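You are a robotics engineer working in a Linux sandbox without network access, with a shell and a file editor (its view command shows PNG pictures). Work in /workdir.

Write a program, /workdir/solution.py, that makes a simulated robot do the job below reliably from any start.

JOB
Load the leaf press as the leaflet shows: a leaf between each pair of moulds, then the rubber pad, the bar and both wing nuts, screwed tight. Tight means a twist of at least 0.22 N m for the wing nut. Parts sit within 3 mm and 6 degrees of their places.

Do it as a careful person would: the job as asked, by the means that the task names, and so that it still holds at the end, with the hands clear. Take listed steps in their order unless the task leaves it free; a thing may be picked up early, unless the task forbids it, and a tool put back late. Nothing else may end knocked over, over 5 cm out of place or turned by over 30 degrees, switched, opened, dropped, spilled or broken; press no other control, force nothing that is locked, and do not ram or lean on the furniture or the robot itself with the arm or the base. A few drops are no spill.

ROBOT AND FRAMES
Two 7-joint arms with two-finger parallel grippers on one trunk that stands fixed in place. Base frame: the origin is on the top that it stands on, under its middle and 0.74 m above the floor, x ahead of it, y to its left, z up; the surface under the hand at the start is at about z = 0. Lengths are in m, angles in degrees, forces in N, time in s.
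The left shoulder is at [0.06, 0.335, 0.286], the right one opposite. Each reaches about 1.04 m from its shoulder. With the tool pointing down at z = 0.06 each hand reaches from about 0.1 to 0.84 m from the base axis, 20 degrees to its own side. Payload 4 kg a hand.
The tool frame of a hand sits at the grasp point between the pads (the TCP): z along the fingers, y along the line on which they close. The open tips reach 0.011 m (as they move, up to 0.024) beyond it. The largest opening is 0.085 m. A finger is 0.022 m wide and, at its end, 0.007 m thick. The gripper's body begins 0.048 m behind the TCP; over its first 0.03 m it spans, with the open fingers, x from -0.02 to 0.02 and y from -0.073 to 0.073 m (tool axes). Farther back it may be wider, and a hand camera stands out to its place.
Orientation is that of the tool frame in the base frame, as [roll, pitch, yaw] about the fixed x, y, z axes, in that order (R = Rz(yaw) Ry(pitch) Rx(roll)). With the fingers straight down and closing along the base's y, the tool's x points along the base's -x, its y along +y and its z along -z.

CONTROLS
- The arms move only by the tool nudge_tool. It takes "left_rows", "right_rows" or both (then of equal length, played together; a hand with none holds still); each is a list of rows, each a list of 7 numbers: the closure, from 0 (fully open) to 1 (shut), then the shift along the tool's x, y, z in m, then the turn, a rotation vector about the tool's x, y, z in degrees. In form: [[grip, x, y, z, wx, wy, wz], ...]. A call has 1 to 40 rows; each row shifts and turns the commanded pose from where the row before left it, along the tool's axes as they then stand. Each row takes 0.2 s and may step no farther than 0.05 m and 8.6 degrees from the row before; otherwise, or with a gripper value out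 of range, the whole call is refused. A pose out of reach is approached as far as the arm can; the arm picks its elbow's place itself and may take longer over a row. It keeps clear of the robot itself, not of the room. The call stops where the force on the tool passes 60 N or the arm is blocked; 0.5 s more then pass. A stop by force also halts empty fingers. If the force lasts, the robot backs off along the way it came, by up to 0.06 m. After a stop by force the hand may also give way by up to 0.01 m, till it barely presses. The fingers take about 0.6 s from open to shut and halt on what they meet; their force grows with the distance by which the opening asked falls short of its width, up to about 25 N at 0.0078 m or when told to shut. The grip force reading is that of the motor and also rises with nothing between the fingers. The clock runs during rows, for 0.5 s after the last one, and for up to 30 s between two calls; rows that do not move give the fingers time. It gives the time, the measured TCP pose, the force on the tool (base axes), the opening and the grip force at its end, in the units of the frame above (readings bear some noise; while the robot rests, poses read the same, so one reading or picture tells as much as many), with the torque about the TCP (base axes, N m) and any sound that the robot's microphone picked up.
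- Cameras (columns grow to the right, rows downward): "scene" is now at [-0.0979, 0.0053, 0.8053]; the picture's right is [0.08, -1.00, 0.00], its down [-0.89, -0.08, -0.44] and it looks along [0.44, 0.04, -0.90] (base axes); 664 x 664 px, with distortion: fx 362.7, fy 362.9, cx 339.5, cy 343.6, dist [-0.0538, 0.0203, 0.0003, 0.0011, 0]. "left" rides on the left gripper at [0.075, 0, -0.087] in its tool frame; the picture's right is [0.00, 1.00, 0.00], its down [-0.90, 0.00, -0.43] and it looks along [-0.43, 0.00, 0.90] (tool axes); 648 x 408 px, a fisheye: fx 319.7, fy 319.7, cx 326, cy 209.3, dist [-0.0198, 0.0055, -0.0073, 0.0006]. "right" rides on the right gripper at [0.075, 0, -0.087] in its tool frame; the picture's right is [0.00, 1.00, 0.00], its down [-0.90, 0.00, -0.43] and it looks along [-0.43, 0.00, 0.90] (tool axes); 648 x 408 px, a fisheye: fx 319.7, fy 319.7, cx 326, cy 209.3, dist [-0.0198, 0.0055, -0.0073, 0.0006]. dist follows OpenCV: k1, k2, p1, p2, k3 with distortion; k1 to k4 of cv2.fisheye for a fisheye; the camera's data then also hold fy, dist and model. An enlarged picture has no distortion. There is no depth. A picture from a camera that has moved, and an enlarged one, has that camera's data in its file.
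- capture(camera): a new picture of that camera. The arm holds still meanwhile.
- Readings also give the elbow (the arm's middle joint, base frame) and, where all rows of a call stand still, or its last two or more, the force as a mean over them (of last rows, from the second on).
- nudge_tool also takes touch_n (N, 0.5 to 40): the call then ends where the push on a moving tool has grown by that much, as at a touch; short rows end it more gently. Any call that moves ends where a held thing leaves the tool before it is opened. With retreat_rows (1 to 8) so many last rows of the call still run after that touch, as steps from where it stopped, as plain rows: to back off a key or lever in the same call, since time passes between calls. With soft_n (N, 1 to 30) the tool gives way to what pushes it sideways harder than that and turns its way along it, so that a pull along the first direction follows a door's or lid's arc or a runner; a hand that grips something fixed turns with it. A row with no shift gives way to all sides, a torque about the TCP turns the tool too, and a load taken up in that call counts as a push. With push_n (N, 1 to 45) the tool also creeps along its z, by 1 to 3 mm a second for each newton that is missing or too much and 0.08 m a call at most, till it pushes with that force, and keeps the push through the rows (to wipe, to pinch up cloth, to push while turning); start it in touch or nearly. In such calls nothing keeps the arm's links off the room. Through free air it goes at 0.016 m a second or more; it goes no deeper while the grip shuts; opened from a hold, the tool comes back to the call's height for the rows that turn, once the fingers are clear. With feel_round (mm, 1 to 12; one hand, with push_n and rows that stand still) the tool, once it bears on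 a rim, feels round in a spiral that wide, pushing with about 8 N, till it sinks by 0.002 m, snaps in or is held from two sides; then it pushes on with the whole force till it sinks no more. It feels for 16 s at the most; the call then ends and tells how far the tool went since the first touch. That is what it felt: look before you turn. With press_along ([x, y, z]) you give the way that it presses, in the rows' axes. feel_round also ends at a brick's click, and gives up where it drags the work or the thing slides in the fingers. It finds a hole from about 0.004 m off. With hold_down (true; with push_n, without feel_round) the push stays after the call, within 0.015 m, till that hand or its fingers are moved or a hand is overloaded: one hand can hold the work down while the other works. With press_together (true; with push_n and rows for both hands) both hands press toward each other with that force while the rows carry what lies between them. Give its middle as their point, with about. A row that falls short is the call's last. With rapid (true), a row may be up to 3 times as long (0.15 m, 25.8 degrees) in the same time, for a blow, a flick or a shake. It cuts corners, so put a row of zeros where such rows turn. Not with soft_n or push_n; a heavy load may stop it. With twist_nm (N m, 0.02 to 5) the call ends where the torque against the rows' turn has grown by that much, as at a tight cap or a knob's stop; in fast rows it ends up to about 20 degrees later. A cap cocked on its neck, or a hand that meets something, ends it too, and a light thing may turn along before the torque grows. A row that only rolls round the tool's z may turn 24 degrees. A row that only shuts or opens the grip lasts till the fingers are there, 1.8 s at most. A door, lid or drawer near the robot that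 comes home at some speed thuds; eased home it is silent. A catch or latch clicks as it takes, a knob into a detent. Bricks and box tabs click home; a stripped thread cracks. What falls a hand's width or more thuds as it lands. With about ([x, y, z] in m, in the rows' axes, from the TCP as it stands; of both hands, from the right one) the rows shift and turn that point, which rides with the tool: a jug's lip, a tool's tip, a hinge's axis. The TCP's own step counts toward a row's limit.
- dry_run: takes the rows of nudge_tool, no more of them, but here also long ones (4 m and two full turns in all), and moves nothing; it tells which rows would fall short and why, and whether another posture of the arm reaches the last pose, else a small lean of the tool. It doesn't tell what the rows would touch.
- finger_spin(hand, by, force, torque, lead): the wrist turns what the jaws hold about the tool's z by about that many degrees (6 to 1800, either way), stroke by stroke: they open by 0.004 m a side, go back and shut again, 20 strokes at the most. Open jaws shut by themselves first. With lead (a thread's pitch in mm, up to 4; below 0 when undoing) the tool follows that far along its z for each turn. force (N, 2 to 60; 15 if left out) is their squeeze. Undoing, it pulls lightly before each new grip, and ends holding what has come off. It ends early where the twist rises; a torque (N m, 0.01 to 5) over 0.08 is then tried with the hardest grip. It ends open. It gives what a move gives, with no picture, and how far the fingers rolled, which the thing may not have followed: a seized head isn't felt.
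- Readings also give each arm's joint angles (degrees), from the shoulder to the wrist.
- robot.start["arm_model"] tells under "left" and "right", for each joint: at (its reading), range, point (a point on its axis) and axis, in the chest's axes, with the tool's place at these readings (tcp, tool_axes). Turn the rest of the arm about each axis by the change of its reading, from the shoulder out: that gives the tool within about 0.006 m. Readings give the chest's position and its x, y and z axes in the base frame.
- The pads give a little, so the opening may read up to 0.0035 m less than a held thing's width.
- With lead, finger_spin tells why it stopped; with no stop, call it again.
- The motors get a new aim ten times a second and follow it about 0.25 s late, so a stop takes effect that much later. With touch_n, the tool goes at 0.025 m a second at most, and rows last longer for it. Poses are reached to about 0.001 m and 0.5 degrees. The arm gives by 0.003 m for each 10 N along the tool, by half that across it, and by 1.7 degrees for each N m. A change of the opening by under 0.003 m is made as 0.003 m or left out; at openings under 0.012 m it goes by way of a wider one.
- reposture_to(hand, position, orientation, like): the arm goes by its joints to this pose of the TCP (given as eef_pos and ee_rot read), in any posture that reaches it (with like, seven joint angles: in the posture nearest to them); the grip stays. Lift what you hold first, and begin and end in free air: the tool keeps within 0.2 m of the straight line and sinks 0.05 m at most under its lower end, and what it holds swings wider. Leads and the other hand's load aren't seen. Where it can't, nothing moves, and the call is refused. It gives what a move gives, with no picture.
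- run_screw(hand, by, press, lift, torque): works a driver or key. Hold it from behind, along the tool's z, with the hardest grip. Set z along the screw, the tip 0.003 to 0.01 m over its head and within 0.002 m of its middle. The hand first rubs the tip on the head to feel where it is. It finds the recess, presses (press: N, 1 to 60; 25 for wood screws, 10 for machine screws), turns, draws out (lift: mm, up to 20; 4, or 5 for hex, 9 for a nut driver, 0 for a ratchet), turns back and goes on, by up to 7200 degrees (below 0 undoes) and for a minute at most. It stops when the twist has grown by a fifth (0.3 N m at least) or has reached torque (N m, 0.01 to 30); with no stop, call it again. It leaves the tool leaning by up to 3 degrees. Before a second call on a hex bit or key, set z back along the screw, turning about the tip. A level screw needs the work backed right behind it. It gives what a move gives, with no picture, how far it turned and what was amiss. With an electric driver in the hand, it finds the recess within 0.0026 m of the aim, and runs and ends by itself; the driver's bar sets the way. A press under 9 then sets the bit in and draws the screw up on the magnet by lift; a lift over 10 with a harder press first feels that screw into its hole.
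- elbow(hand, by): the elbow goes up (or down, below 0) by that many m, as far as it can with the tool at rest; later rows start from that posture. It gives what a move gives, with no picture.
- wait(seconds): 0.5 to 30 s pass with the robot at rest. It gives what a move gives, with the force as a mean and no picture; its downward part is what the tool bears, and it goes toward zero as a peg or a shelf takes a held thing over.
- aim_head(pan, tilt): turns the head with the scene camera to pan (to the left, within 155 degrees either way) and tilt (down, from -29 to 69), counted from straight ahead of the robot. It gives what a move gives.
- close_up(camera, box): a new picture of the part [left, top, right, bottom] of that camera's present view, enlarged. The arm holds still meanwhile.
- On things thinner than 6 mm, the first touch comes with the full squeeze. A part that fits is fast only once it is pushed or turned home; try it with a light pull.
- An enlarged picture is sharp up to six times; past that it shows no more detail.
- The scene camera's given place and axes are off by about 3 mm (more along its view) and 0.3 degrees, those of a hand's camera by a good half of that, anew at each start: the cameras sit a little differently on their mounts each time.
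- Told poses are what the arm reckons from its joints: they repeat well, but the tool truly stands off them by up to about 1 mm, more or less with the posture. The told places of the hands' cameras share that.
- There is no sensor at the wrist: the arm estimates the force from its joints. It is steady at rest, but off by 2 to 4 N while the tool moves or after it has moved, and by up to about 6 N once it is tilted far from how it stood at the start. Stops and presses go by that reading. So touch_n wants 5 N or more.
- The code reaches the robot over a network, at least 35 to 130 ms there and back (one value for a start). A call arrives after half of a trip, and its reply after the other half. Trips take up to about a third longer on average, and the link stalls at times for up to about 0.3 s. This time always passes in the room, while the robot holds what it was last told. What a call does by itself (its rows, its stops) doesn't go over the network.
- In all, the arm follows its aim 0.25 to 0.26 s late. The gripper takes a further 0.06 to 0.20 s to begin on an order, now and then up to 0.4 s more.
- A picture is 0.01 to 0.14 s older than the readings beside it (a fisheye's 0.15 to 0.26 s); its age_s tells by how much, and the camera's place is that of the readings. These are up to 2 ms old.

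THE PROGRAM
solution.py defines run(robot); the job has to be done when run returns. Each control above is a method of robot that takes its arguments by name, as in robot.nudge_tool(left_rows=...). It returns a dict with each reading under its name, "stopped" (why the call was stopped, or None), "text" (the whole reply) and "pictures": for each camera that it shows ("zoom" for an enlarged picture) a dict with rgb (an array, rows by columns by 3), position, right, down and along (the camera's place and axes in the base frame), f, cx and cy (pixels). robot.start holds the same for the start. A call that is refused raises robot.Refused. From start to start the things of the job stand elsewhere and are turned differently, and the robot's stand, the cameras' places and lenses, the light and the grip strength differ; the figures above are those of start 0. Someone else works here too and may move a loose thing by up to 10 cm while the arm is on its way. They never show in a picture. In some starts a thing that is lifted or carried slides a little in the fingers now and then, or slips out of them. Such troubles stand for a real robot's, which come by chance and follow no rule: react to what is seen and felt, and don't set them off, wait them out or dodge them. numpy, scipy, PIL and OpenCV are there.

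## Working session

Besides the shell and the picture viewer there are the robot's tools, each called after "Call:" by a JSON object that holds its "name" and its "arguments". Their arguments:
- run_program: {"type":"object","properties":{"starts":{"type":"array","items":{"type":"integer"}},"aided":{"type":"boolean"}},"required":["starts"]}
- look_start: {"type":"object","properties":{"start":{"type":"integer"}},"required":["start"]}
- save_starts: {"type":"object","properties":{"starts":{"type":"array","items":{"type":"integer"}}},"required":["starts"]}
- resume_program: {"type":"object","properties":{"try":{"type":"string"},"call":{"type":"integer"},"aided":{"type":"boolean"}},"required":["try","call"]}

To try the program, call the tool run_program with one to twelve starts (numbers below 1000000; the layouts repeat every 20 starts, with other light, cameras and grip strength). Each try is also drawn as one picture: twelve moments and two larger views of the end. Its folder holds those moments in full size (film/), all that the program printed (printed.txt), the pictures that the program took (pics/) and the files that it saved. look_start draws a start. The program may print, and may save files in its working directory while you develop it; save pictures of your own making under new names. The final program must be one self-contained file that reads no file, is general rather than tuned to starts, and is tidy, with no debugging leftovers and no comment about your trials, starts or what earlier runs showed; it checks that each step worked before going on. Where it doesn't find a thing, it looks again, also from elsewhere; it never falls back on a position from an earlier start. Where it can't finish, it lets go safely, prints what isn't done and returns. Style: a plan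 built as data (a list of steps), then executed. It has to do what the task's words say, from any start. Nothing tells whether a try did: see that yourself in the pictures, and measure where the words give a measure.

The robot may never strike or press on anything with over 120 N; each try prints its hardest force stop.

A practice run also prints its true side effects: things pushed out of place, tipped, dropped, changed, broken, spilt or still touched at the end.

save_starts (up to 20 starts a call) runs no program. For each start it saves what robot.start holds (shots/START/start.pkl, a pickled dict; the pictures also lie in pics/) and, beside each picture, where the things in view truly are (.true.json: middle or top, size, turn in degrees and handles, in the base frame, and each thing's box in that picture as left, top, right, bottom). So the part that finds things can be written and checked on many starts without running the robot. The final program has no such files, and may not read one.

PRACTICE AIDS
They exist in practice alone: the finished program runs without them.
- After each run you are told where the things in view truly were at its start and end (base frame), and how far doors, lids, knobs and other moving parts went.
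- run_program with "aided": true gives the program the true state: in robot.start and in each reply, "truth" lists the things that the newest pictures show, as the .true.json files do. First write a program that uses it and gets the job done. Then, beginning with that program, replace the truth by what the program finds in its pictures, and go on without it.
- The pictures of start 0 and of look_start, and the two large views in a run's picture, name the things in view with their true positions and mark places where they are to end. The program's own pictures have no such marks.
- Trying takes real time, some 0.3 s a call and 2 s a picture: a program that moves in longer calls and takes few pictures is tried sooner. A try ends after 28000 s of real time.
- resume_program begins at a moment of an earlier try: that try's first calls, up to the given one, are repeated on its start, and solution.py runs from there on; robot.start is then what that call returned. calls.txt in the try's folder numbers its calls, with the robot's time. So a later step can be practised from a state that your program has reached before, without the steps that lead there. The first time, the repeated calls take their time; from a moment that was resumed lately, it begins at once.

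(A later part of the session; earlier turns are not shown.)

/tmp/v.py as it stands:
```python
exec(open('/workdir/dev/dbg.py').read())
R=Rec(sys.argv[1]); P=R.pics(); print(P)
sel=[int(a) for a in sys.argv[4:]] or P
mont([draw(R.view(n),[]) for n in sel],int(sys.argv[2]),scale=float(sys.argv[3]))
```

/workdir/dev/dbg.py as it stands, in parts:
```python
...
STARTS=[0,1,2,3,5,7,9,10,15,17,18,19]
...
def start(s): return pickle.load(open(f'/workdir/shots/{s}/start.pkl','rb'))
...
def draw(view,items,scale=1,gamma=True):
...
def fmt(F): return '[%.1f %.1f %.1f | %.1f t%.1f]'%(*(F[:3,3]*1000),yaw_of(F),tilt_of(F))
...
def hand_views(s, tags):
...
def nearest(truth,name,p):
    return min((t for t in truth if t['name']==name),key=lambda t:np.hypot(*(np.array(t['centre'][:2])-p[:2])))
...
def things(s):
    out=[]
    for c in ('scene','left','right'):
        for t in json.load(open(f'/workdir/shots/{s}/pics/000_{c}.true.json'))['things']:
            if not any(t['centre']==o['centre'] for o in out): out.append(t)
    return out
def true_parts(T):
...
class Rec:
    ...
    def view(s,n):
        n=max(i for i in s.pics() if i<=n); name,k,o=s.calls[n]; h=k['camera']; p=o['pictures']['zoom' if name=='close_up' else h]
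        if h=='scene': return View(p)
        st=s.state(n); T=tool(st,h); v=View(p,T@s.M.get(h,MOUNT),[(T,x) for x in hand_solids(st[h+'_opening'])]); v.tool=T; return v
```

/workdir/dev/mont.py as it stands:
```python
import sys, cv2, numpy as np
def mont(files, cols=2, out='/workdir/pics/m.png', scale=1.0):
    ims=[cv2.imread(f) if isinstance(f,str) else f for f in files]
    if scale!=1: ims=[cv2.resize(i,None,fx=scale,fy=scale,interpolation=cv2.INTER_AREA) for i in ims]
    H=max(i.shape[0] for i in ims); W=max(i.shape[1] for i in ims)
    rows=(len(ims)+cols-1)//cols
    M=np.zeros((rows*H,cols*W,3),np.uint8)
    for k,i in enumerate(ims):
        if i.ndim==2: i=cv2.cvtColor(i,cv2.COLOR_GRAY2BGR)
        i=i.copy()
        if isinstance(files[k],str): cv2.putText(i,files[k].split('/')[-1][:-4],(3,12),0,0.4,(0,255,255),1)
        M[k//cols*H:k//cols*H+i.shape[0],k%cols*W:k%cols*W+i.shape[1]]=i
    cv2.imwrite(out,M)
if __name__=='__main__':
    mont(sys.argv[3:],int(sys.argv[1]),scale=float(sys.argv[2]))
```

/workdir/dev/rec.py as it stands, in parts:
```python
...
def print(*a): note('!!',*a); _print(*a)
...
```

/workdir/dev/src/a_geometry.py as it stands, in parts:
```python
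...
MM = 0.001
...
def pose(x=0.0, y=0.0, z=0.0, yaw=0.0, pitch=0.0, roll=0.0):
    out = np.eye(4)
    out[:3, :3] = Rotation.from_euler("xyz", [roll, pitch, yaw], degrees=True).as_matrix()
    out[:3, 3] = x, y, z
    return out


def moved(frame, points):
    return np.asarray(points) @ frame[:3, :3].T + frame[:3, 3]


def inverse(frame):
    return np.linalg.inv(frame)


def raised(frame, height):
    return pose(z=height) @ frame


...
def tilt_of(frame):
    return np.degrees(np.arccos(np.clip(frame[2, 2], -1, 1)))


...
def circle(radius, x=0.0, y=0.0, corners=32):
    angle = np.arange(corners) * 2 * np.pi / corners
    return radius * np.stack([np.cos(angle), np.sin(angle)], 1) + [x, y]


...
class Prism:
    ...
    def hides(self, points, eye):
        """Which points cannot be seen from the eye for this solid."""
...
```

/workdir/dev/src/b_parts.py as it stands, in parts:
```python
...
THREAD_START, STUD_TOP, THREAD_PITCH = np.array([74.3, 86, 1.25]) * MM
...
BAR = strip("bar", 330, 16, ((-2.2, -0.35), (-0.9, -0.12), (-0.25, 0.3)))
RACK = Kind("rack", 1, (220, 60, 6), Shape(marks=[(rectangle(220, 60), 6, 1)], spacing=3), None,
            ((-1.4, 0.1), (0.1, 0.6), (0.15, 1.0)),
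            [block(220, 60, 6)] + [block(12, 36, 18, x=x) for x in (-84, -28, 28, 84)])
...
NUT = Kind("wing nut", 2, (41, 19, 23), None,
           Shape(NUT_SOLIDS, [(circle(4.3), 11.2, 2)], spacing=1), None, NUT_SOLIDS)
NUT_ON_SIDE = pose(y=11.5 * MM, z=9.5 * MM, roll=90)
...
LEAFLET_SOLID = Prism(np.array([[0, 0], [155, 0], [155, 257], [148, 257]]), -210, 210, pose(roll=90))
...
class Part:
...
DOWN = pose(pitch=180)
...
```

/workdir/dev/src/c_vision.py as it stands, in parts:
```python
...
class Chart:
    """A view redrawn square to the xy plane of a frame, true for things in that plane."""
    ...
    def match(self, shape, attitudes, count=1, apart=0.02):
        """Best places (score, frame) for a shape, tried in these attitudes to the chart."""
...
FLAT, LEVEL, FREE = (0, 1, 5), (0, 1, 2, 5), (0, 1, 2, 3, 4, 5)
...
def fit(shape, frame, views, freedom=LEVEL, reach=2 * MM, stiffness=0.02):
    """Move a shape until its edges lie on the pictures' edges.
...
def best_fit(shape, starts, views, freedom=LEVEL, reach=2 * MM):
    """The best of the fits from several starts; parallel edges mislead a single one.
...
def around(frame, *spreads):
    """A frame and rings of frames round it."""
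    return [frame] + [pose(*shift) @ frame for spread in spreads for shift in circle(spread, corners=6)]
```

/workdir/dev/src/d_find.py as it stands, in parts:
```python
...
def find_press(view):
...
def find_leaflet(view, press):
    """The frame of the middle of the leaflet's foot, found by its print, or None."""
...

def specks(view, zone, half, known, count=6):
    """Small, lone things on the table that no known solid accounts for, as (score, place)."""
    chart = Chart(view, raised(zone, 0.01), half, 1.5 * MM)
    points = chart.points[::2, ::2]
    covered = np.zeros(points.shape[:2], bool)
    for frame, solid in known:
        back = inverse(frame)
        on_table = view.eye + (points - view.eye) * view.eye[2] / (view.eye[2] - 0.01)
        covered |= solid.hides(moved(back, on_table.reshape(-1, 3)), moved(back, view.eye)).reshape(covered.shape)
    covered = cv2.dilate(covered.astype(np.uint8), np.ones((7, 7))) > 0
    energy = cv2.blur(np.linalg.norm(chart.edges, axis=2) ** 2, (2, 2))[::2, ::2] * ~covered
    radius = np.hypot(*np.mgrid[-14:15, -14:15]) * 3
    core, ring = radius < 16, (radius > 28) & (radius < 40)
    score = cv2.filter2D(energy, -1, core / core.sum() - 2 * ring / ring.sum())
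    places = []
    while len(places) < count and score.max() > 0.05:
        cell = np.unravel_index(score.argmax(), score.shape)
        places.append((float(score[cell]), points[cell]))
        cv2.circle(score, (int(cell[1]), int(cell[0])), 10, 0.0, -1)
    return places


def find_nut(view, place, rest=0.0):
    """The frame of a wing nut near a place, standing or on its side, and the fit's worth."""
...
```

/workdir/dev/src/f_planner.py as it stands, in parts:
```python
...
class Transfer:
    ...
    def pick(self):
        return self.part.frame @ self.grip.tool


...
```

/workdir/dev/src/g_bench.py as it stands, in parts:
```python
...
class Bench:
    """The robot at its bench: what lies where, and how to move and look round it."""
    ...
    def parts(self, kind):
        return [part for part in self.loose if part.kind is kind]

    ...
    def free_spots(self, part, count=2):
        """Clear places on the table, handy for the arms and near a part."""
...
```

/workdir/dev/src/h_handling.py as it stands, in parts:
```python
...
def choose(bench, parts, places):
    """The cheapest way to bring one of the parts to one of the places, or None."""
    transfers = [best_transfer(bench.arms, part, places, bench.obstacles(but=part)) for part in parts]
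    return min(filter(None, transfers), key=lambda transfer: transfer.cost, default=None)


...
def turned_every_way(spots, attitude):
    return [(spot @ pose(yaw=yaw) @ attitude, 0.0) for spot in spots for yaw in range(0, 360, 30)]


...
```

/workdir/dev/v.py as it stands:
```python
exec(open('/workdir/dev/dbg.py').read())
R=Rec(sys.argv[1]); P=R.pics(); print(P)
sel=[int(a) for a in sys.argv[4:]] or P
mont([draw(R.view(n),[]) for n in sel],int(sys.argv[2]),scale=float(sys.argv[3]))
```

```bash
cd /workdir && cut -c1-180 runs/015_start10/log.txt | head -50; python3 dev/v.py 015_start10 4 0.4 | cut -c1-200
```

```text
  0 put on the left wing nut
  3   nut [541.4 -302.8 0.0 | 2.6 t0.0] 0.87
  3   right grip 18 lean 0 cost 0.9 [541.4 -302.8 0.0 | 2.6 t0.0]
  6   sighted [-0.2 -0.3 0.0 | 0.3 t0.0] 0.93
 11   sighted [-0.3 0.3 0.0 | 0.2 t0.0] 0.91
 17   in hand [0.6 -0.3 0.8 | -0.4 t0.6] [-0.25 -0.49 -0.45] 0.96 [0.4 -0.2 0.6 | -0.4 t0.0] 0.96
 20   lowered True [-0.18  0.2   0.93] [-1.2, 0.7, 1.8]
 23 run down the left wing nut
 30   nut on stud [337.6 172.4 74.3 | -0.2 t0.0] [-0.4 0.3 0.0 | -0.2 t0.0] 0.92
 35   turned 97 False [338.2 172.5 96.5 | -119.4 t179.7] [1.4, 0.9, 6.1] [0.09, 0.28, 0.04] 0.0177
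 38   turned 180 False [337.8 172.4 94.1 | -119.7 t179.8] [3.5, -0.2, 2.3] [0.19, 0.08, 0.15] 0.0177
 41   turned 180 False [337.6 172.2 95.1 | -119.4 t179.8] [2.6, -1.3, 2.7] [-0.09, 0.28, 0.07] 0.0177
 44   turned 181 False [337.8 172.2 94.6 | -120.0 t180.0] [2.6, -2.0, -0.2] [-0.02, 0.0, 0.03] 0.0177
 47   turned 179 False [337.9 172.2 96.0 | -119.3 t179.6] [3.3, 0.1, -0.1] [0.0, 0.09, -0.11] 0.0177
 50   turned 180 False [337.9 172.4 95.4 | -119.3 t179.9] [4.6, -1.3, 0.4] [-0.09, 0.11, 0.0] 0.0177
 53   turned 180 False [338.1 172.5 96.8 | -119.2 t179.7] [3.9, -2.4, 0.6] [-0.03, -0.03, 0.14] 0.0177
 56   turned 180 False [337.7 172.5 97.1 | -119.7 t179.8] [4.4, -1.3, 0.1] [0.0, -0.06, 0.03] 0.0177
 59   turned 180 False [338.3 172.5 96.4 | -119.6 t179.8] [5.5, 1.5, 0.1] [0.04, 0.21, 0.05] 0.0177
 62   turned 180 False [338.1 172.6 95.4 | -119.3 t179.7] [6.4, 0.2, 0.2] [0.1, 0.03, 0.08] 0.0177
 66 put on the right wing nut
 73   nut [470.1 -239.6 9.5 | -55.9 t90.0] 0.81
 73   left grip 40 lean 25 cost 42.2 [470.1 -239.6 9.5 | -55.9 t90.0]
 78   sighted [0.6 0.2 -0.3 | -0.0 t1.5] 0.51
 78 !! put on the right wing nut: the wing nut is no longer where it was
 95   speck [ 352.67 -596.4    10.  ] [324.6 -604.0 9.5 | 80.8 t90.0] 0.21
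 96   speck [ 562.67 -596.47   10.  ] [541.4 -601.6 9.5 | 83.6 t90.0] 0.24
 97   speck [ 487.67 -596.45   10.  ] [470.6 -601.9 9.5 | 74.3 t90.0] 0.22
 98   speck [ 385.67 -596.41   10.  ] [397.9 -603.9 9.5 | 80.7 t90.0] 0.22
 99   speck [ 454.67 -596.43   10.  ] [463.8 -603.7 9.5 | 80.9 t90.0] 0.18
100   speck [ 418.67 -596.42   10.  ] [386.9 -601.9 9.5 | 74.4 t90.0] 0.22
101   speck [ 37.93 131.71  10.  ] [67.6 111.7 9.5 | -107.5 t90.0] 0.06
102   speck [563.06 515.53  10.  ] [605.5 508.0 0.0 | 62.3 t0.0] 0.29
102   rack [469.2 321.7 0.0 | 82.7 t0.0]
102   wing nut
102 put on the right wing nut
107 !! put on the right wing nut: the left hand fell short
119   speck [ 352.67 -596.4    10.  ] [324.5 -603.5 9.5 | 79.7 t90.0] 0.21
120   speck [ 562.67 -596.47   10.  ] [541.1 -601.8 9.5 | 84.1 t90.0] 0.26
121   speck [ 487.67 -596.45   10.  ] [501.9 -603.8 9.5 | 80.3 t90.0] 0.17
122   speck [ 385.67 -596.41   10.  ] [398.0 -603.4 9.5 | 79.2 t90.0] 0.22
123   speck [ 454.67 -596.43   10.  ] [463.5 -603.8 9.5 | 81.7 t90.0] 0.20
124   speck [ 418.67 -596.42   10.  ] [386.9 -603.8 9.5 | 80.4 t90.0] 0.22
125   speck [ 37.93 131.71  10.  ] [29.0 106.2 0.0 | 64.0 t0.0] 0.06
125   rack [469.0 322.0 0.0 | 82.6 t0.0]
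125   wing nut
125 put on the right wing nut
133   speck [23.  75.5 10. ] [-9.8 65.7 9.5 | 31.2 t90.0] 0.33
137 !! put on the right wing nut: the left hand fell short
149   speck [ 352.67 -596.4    10.  ] [324.5 -604.1 9.5 | 81.5 t90.0] 0.22
150   speck [ 487.67 -596.45   10.  ] [470.6 -601.7 9.5 | 73.5 t90.0] 0.22
[3, 6, 11, 17, 30, 73, 78, 90, 91, 92, 93, 94, 95, 96, 97, 98, 99, 100, 101, 102, 105, 114, 115, 116, 117, 118, 119, 120, 121, 122, 123, 124, 125, 128, 133, 144, 145, 146, 147, 148, 149, 150, 151, 152
```

```bash
cd /workdir && cat > /tmp/a.py <<'E'
exec(open('/workdir/dev/dbg.py').read())
R=Rec('015_start10'); R.M=Rec('009_start10').M
v=R.view(73); F,s=find_nut(v,[0.461,-0.247]); w=R.view(78); G,s2=fit(NUT.shape,F,[w],FLAT,3*MM); H,s3=fit(NUT.shape,F,[w],FREE,3*MM); print(fmt(F),s,fmt(G),s2,fmt(H),s3,H[2,:3])
mont([draw(v,[(NUT.shape,F)]),draw(w,[(NUT.shape,G)]),draw(R.view(92),[]),draw(R.view(94),[])],2)
E
python3 /tmp/a.py
```

```text
[470.4 -240.2 9.5 | -57.4 t90.0] 0.8933408434766951 [470.9 -240.3 9.5 | -56.4 t90.0] 0.7870641063190356 [470.6 -240.4 9.9 | -56.0 t90.4] 0.7886233281146957 [-0.01  1.   -0.01]
```

View /workdir/pics/m.png

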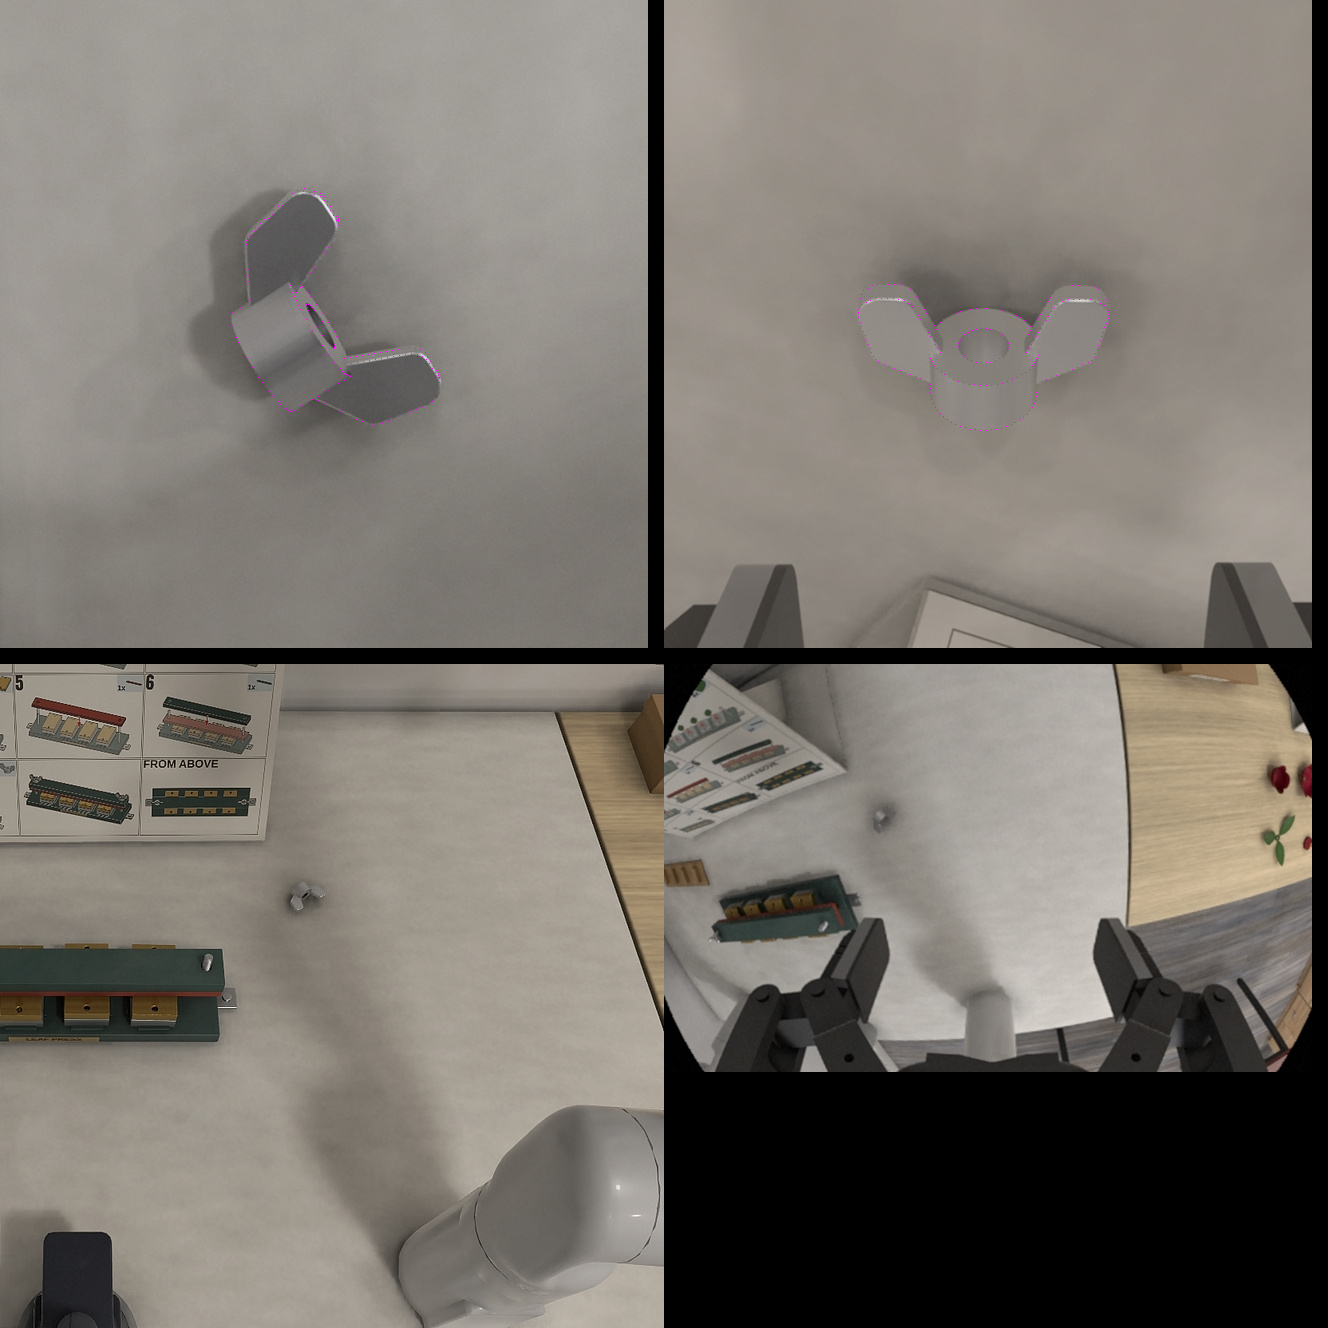

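```bash
cd /workdir && python3 - <<'E'
D='/workdir/dev/src/d_find.py'
s=open(D).read(); i=s.index("def specks"); s=s[:i]+'''def specks(view, zone, half, known, count=4):
    """Small, lone things on the table that no known solid accounts for, as (score, place).

    Their edges run every way, which tells them from the table's rim and from long shadows.
    """
    chart = Chart(view, raised(zone, 0.01), half, 1.5 * MM)
    points = chart.points[::2, ::2]
    on_table = view.eye + (points.reshape(-1, 3) - view.eye) * view.eye[2] / (view.eye[2] - 0.01)
    covered = np.zeros(len(on_table), bool)
    for frame, solid in known:
        covered |= solid.hides(moved(inverse(frame), on_table), moved(inverse(frame), view.eye))
    clear = cv2.dilate(covered.reshape(points.shape[:2]).astype(np.uint8), np.ones((7, 7))) == 0
    edges = chart.edges * np.linalg.norm(chart.edges, axis=2, keepdims=True)
    energy = cv2.blur(np.linalg.norm(edges, axis=2), (2, 2))[::2, ::2] * clear
    edges = cv2.blur(edges, (2, 2))[::2, ::2] * clear[..., None]
    radius = np.hypot(*np.mgrid[-14:15, -14:15]) * 3
    core, ring = (mask / mask.sum() for mask in (radius < 18, (radius > 30) & (radius < 42)))
    score = cv2.filter2D(energy, -1, core - ring) - np.linalg.norm(cv2.filter2D(edges, -1, core), axis=2)
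    places = []
    while len(places) < count and score.max() > 0.02:
        cell = np.unravel_index(score.argmax(), score.shape)
        places.append((float(score[cell]), points[cell]))
        cv2.circle(score, (int(cell[1]), int(cell[0])), 10, 0.0, -1)
    return places


def find_nut(view, place):
    """The frame of a wing nut near a place, standing or on its side, and the fit's worth."""
    chart = Chart(view, pose(place[0], place[1], 0.011), 0.04, 0.6 * MM)
    fits = []
    for attitude in [np.eye(4)] + [NUT_ON_SIDE @ pose(yaw=rock) for rock in (0, 20, -20)]:
        attitudes = [pose(z=-0.011, yaw=yaw) @ attitude for yaw in range(0, 360, 8)]
        frame = chart.match(NUT.shape, attitudes)[0][1]
        fits.append(best_fit(NUT.shape, [frame, *around(frame, MM)[1::2]], [view], FLAT, 1.5 * MM))
    return max(fits, key=lambda hit: hit[1])
'''
open(D,'w').write(s)
E
cat > /tmp/a.py <<'E'
exec(open('/workdir/dev/dbg.py').read())
PR=pickle.load(open('/workdir/dev/press.pkl','rb'))
class Rb: start=start(10)
b=Bench(Rb)
for s in STARTS:
    vs,tr=hand_views(s,['scene','scene_l','scene_r','nut']); full,L,Rr=[v for v,_,_ in vs[:3]]
    b.press=find_press(full); b.leaflet=find_leaflet(full,b.press); b.loose=[p for p in true_parts(tr) if p.kind is not NUT]
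    out=[]
    for v,y in ((L,0.28),(Rr,-0.28)):
        v.hidden_by=[(b.leaflet,LEAFLET_SOLID)]
        out+=specks(v,b.press@pose(y=y),(0.3,0.34),b.things())
    out.sort(key=lambda x:-x[0]); t0=time.time(); o2=[]
    for (v,T,l),t in zip(vs[3:],[t for t in tr if t['name']=='wing nut']):
        F,sup=find_nut(v,np.array(t['centre'])+0.005); o2.append('N%d/%d r%.0f %.2f'%(tilt_of(F),t['tilt'],np.degrees(np.arcsin(F[2,0])),sup))
    print(s,' '.join('%.2f:%s'%(sc,'N' if np.hypot(*(p[:2]-nearest(tr,'wing nut',p)['centre'][:2]))<0.025 else '(%.0f,%.0f)'%tuple(p[:2]*100)) for sc,p in out[:5]),o2,'%.1fs'%(time.time()-t0))
E
python3 /tmp/a.py
cat > /tmp/b.py <<'E'
exec(open('/workdir/dev/dbg.py').read())
PR=pickle.load(open('/workdir/dev/press.pkl','rb'))
class Rb: start=start(10)
b=Bench(Rb)
for s in range(20):
    b.press,b.leaflet=PR[s]; P=true_parts(things(s)); b.loose=[p for p in P if p.kind in (NUT,RACK)]
    b.placed=[Part(BAR,b.press@pose(z=0.051,yaw=90))]
    for n in b.parts(NUT):
        t0=time.time()
        places=turned_every_way(b.free_spots(n),np.eye(4)) if n.fallen else turned_every_way([b.press@pose(y=0.148,z=THREAD_START)],np.eye(4))
        t=choose(b,[n],places)
        if n.fallen or t is None or t.cost>3: print(s,fmt(n.frame),None if t is None else (t.arm.side,'%.1f'%t.cost,'lean %.0f'%tilt_of(t.pick@DOWN),fmt(t.place)),'%.1fs'%(time.time()-t0))
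E
python3 /tmp/b.py
```

```text
0 0.32:(51,-54) 0.31:(51,-59) 0.27:(51,55) 0.13:(59,-56) 0.04:(17,-29) ['N0/0 r0 0.80', 'N89/90 r0 0.96'] 2.1s
1 0.25:(53,-54) 0.17:(28,38) 0.09:(28,41) 0.05:(51,-69) 0.05:(25,-30) ['N0/0 r0 0.86', 'N0/0 r0 0.90'] 2.1s
2 0.24:(51,67) 0.14:(52,-46) 0.13:(57,-54) 0.12:(51,48) 0.11:(-1,-54) ['N0/0 r0 0.86', 'N89/90 r0 0.92'] 2.3s
3 0.51:N 0.27:(53,-62) 0.10:(16,-33) 0.07:N ['N0/0 r0 0.80', 'N89/90 r0 0.97'] 2.2s
5 0.34:(52,-60) 0.34:(52,-55) 0.28:(52,55) 0.10:(61,-58) 0.02:(20,-27) ['N0/0 r0 0.80', 'N89/90 r0 0.92'] 2.3s
7 0.27:(25,-64) 0.24:(52,-47) 0.22:(51,-64) 0.12:(59,-62) 0.10:(32,39) ['N89/90 r0 0.94', 'N0/0 r0 0.86'] 2.4s
9 0.37:(51,-59) 0.32:(52,-54) 0.28:(52,55) 0.11:(61,-56) ['N0/0 r0 0.92', 'N0/0 r0 0.89'] 2.0s
10 0.32:(59,-59) 0.26:(51,55) 0.25:(50,-59) 0.19:(51,-56) 0.08:(29,-32) ['N89/90 r0 0.89', 'N0/0 r0 0.87'] 2.1s
15 0.26:(63,-55) 0.16:(52,66) 0.14:(58,-54) 0.14:(53,48) 0.12:(52,-47) ['N89/90 r0 0.96', 'N0/0 r0 0.81'] 2.2s
17 0.25:(52,-56) 0.24:(52,54) 0.21:(51,-59) 0.10:(59,-58) ['N89/90 r0 0.96', 'N89/90 r0 0.92'] 2.4s
18 0.46:N 0.25:(54,-63) 0.07:N 0.04:(16,-34) 0.03:(18,27) ['N89/90 r0 0.93', 'N0/0 r0 0.80'] 2.2s
19 0.58:N 0.28:(53,-57) 0.12:(63,-61) 0.06:(58,-68) ['N89/90 r0 0.97', 'N89/90 r0 0.93'] 2.2s
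0 [429.9 -353.4 9.5 | 61.0 t90.0] ('right', '3.8', 'lean 45', '[390.0 -360.0 0.0 | -30.0 t0.0]') 0.3s
2 [333.5 -299.8 9.5 | 94.0 t90.0] ('right', '3.5', 'lean 45', '[360.0 -270.0 0.0 | -150.0 t0.0]') 0.1s
3 [419.6 -464.5 9.5 | 2.0 t90.0] ('right', '2.3', 'lean 45', '[390.0 -450.0 0.0 | 0.0 t0.0]') 0.3s
5 [519.8 -364.8 9.5 | 104.0 t90.0] None 0.1s
7 [511.1 -295.9 9.5 | -45.0 t90.0] ('right', '1.1', 'lean 45', '[390.0 -390.0 0.0 | 150.0 t0.0]') 0.1s
10 [470.6 -240.7 9.5 | -57.0 t90.0] ('left', '42.3', 'lean 25', '[390.0 -270.0 0.0 | 60.0 t0.0]') 0.2s
11 [419.0 -366.5 9.5 | -180.0 t90.0] ('right', '2.9', 'lean 45', '[390.0 -390.0 0.0 | -30.0 t0.0]') 0.3s
12 [549.4 -250.6 9.5 | -83.0 t90.0] ('right', '4.2', 'lean 45', '[390.0 -270.0 0.0 | 180.0 t0.0]') 0.3s
14 [519.0 -291.6 9.5 | -73.0 t90.0] None 0.2s
15 [572.3 -226.0 9.5 | -116.0 t90.0] ('right', '1.0', 'lean 45', '[390.0 -330.0 0.0 | -150.0 t0.0]') 0.1s
16 [443.5 -238.3 9.5 | -66.0 t90.0] ('left', '39.2', 'lean 25', '[360.0 -360.0 0.0 | 60.0 t0.0]') 0.1s
17 [470.4 -208.5 9.5 | 177.0 t90.0] ('right', '4.4', 'lean 25', '[390.0 -270.0 0.0 | -150.0 t0.0]') 0.3s
17 [552.7 -212.0 9.5 | 134.0 t90.0] None 0.0s
18 [398.9 -449.6 9.5 | -108.0 t90.0] ('left', '127.1', 'lean 45', '[390.0 -450.0 0.0 | 0.0 t0.0]') 0.1s
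19 [502.8 -367.4 9.5 | 174.0 t90.0] ('right', '1.7', 'lean 45', '[390.0 -360.0 0.0 | 150.0 t0.0]') 0.3s
19 [434.7 -506.1 9.5 | -111.0 t90.0] None 0.1s
```

```bash
cd /workdir; wc dev/src/*; cat dev/build.sh
```

```text
  161   743  6041 dev/src/a_geometry.py
  164  1037  7226 dev/src/b_parts.py
  200  1214 10012 dev/src/c_vision.py
  107   677  5423 dev/src/d_find.py
  191   939  8585 dev/src/e_arm.py
  143   824  6134 dev/src/f_planner.py
  171   951  8461 dev/src/g_bench.py
  182   889  7610 dev/src/h_handling.py
  224  1240 10660 dev/src/i_steps.py
   55   213  1904 dev/src/j_plan.py
 1598  8727 72056 total
#!/bin/bash
# usage: dev/build.sh [extra.py ...]   (no extras: final build, with the debug lines stripped)
cd /workdir
python3 - "$@" <<'P'
import glob,sys,re
parts=[open(f).read().strip('\n') for f in sorted(glob.glob('dev/src/*.py'))+sys.argv[1:]]
text='\n\n\n'.join(parts)+'\n'
if len(sys.argv)==1:
    text=''.join(l for l in text.splitlines(True) if not (l.strip().startswith('note(') or l.rstrip().endswith('#dbg')))
open('solution.py','w').write(text)
P
python3 -m py_compile solution.py && wc -l solution.py
```

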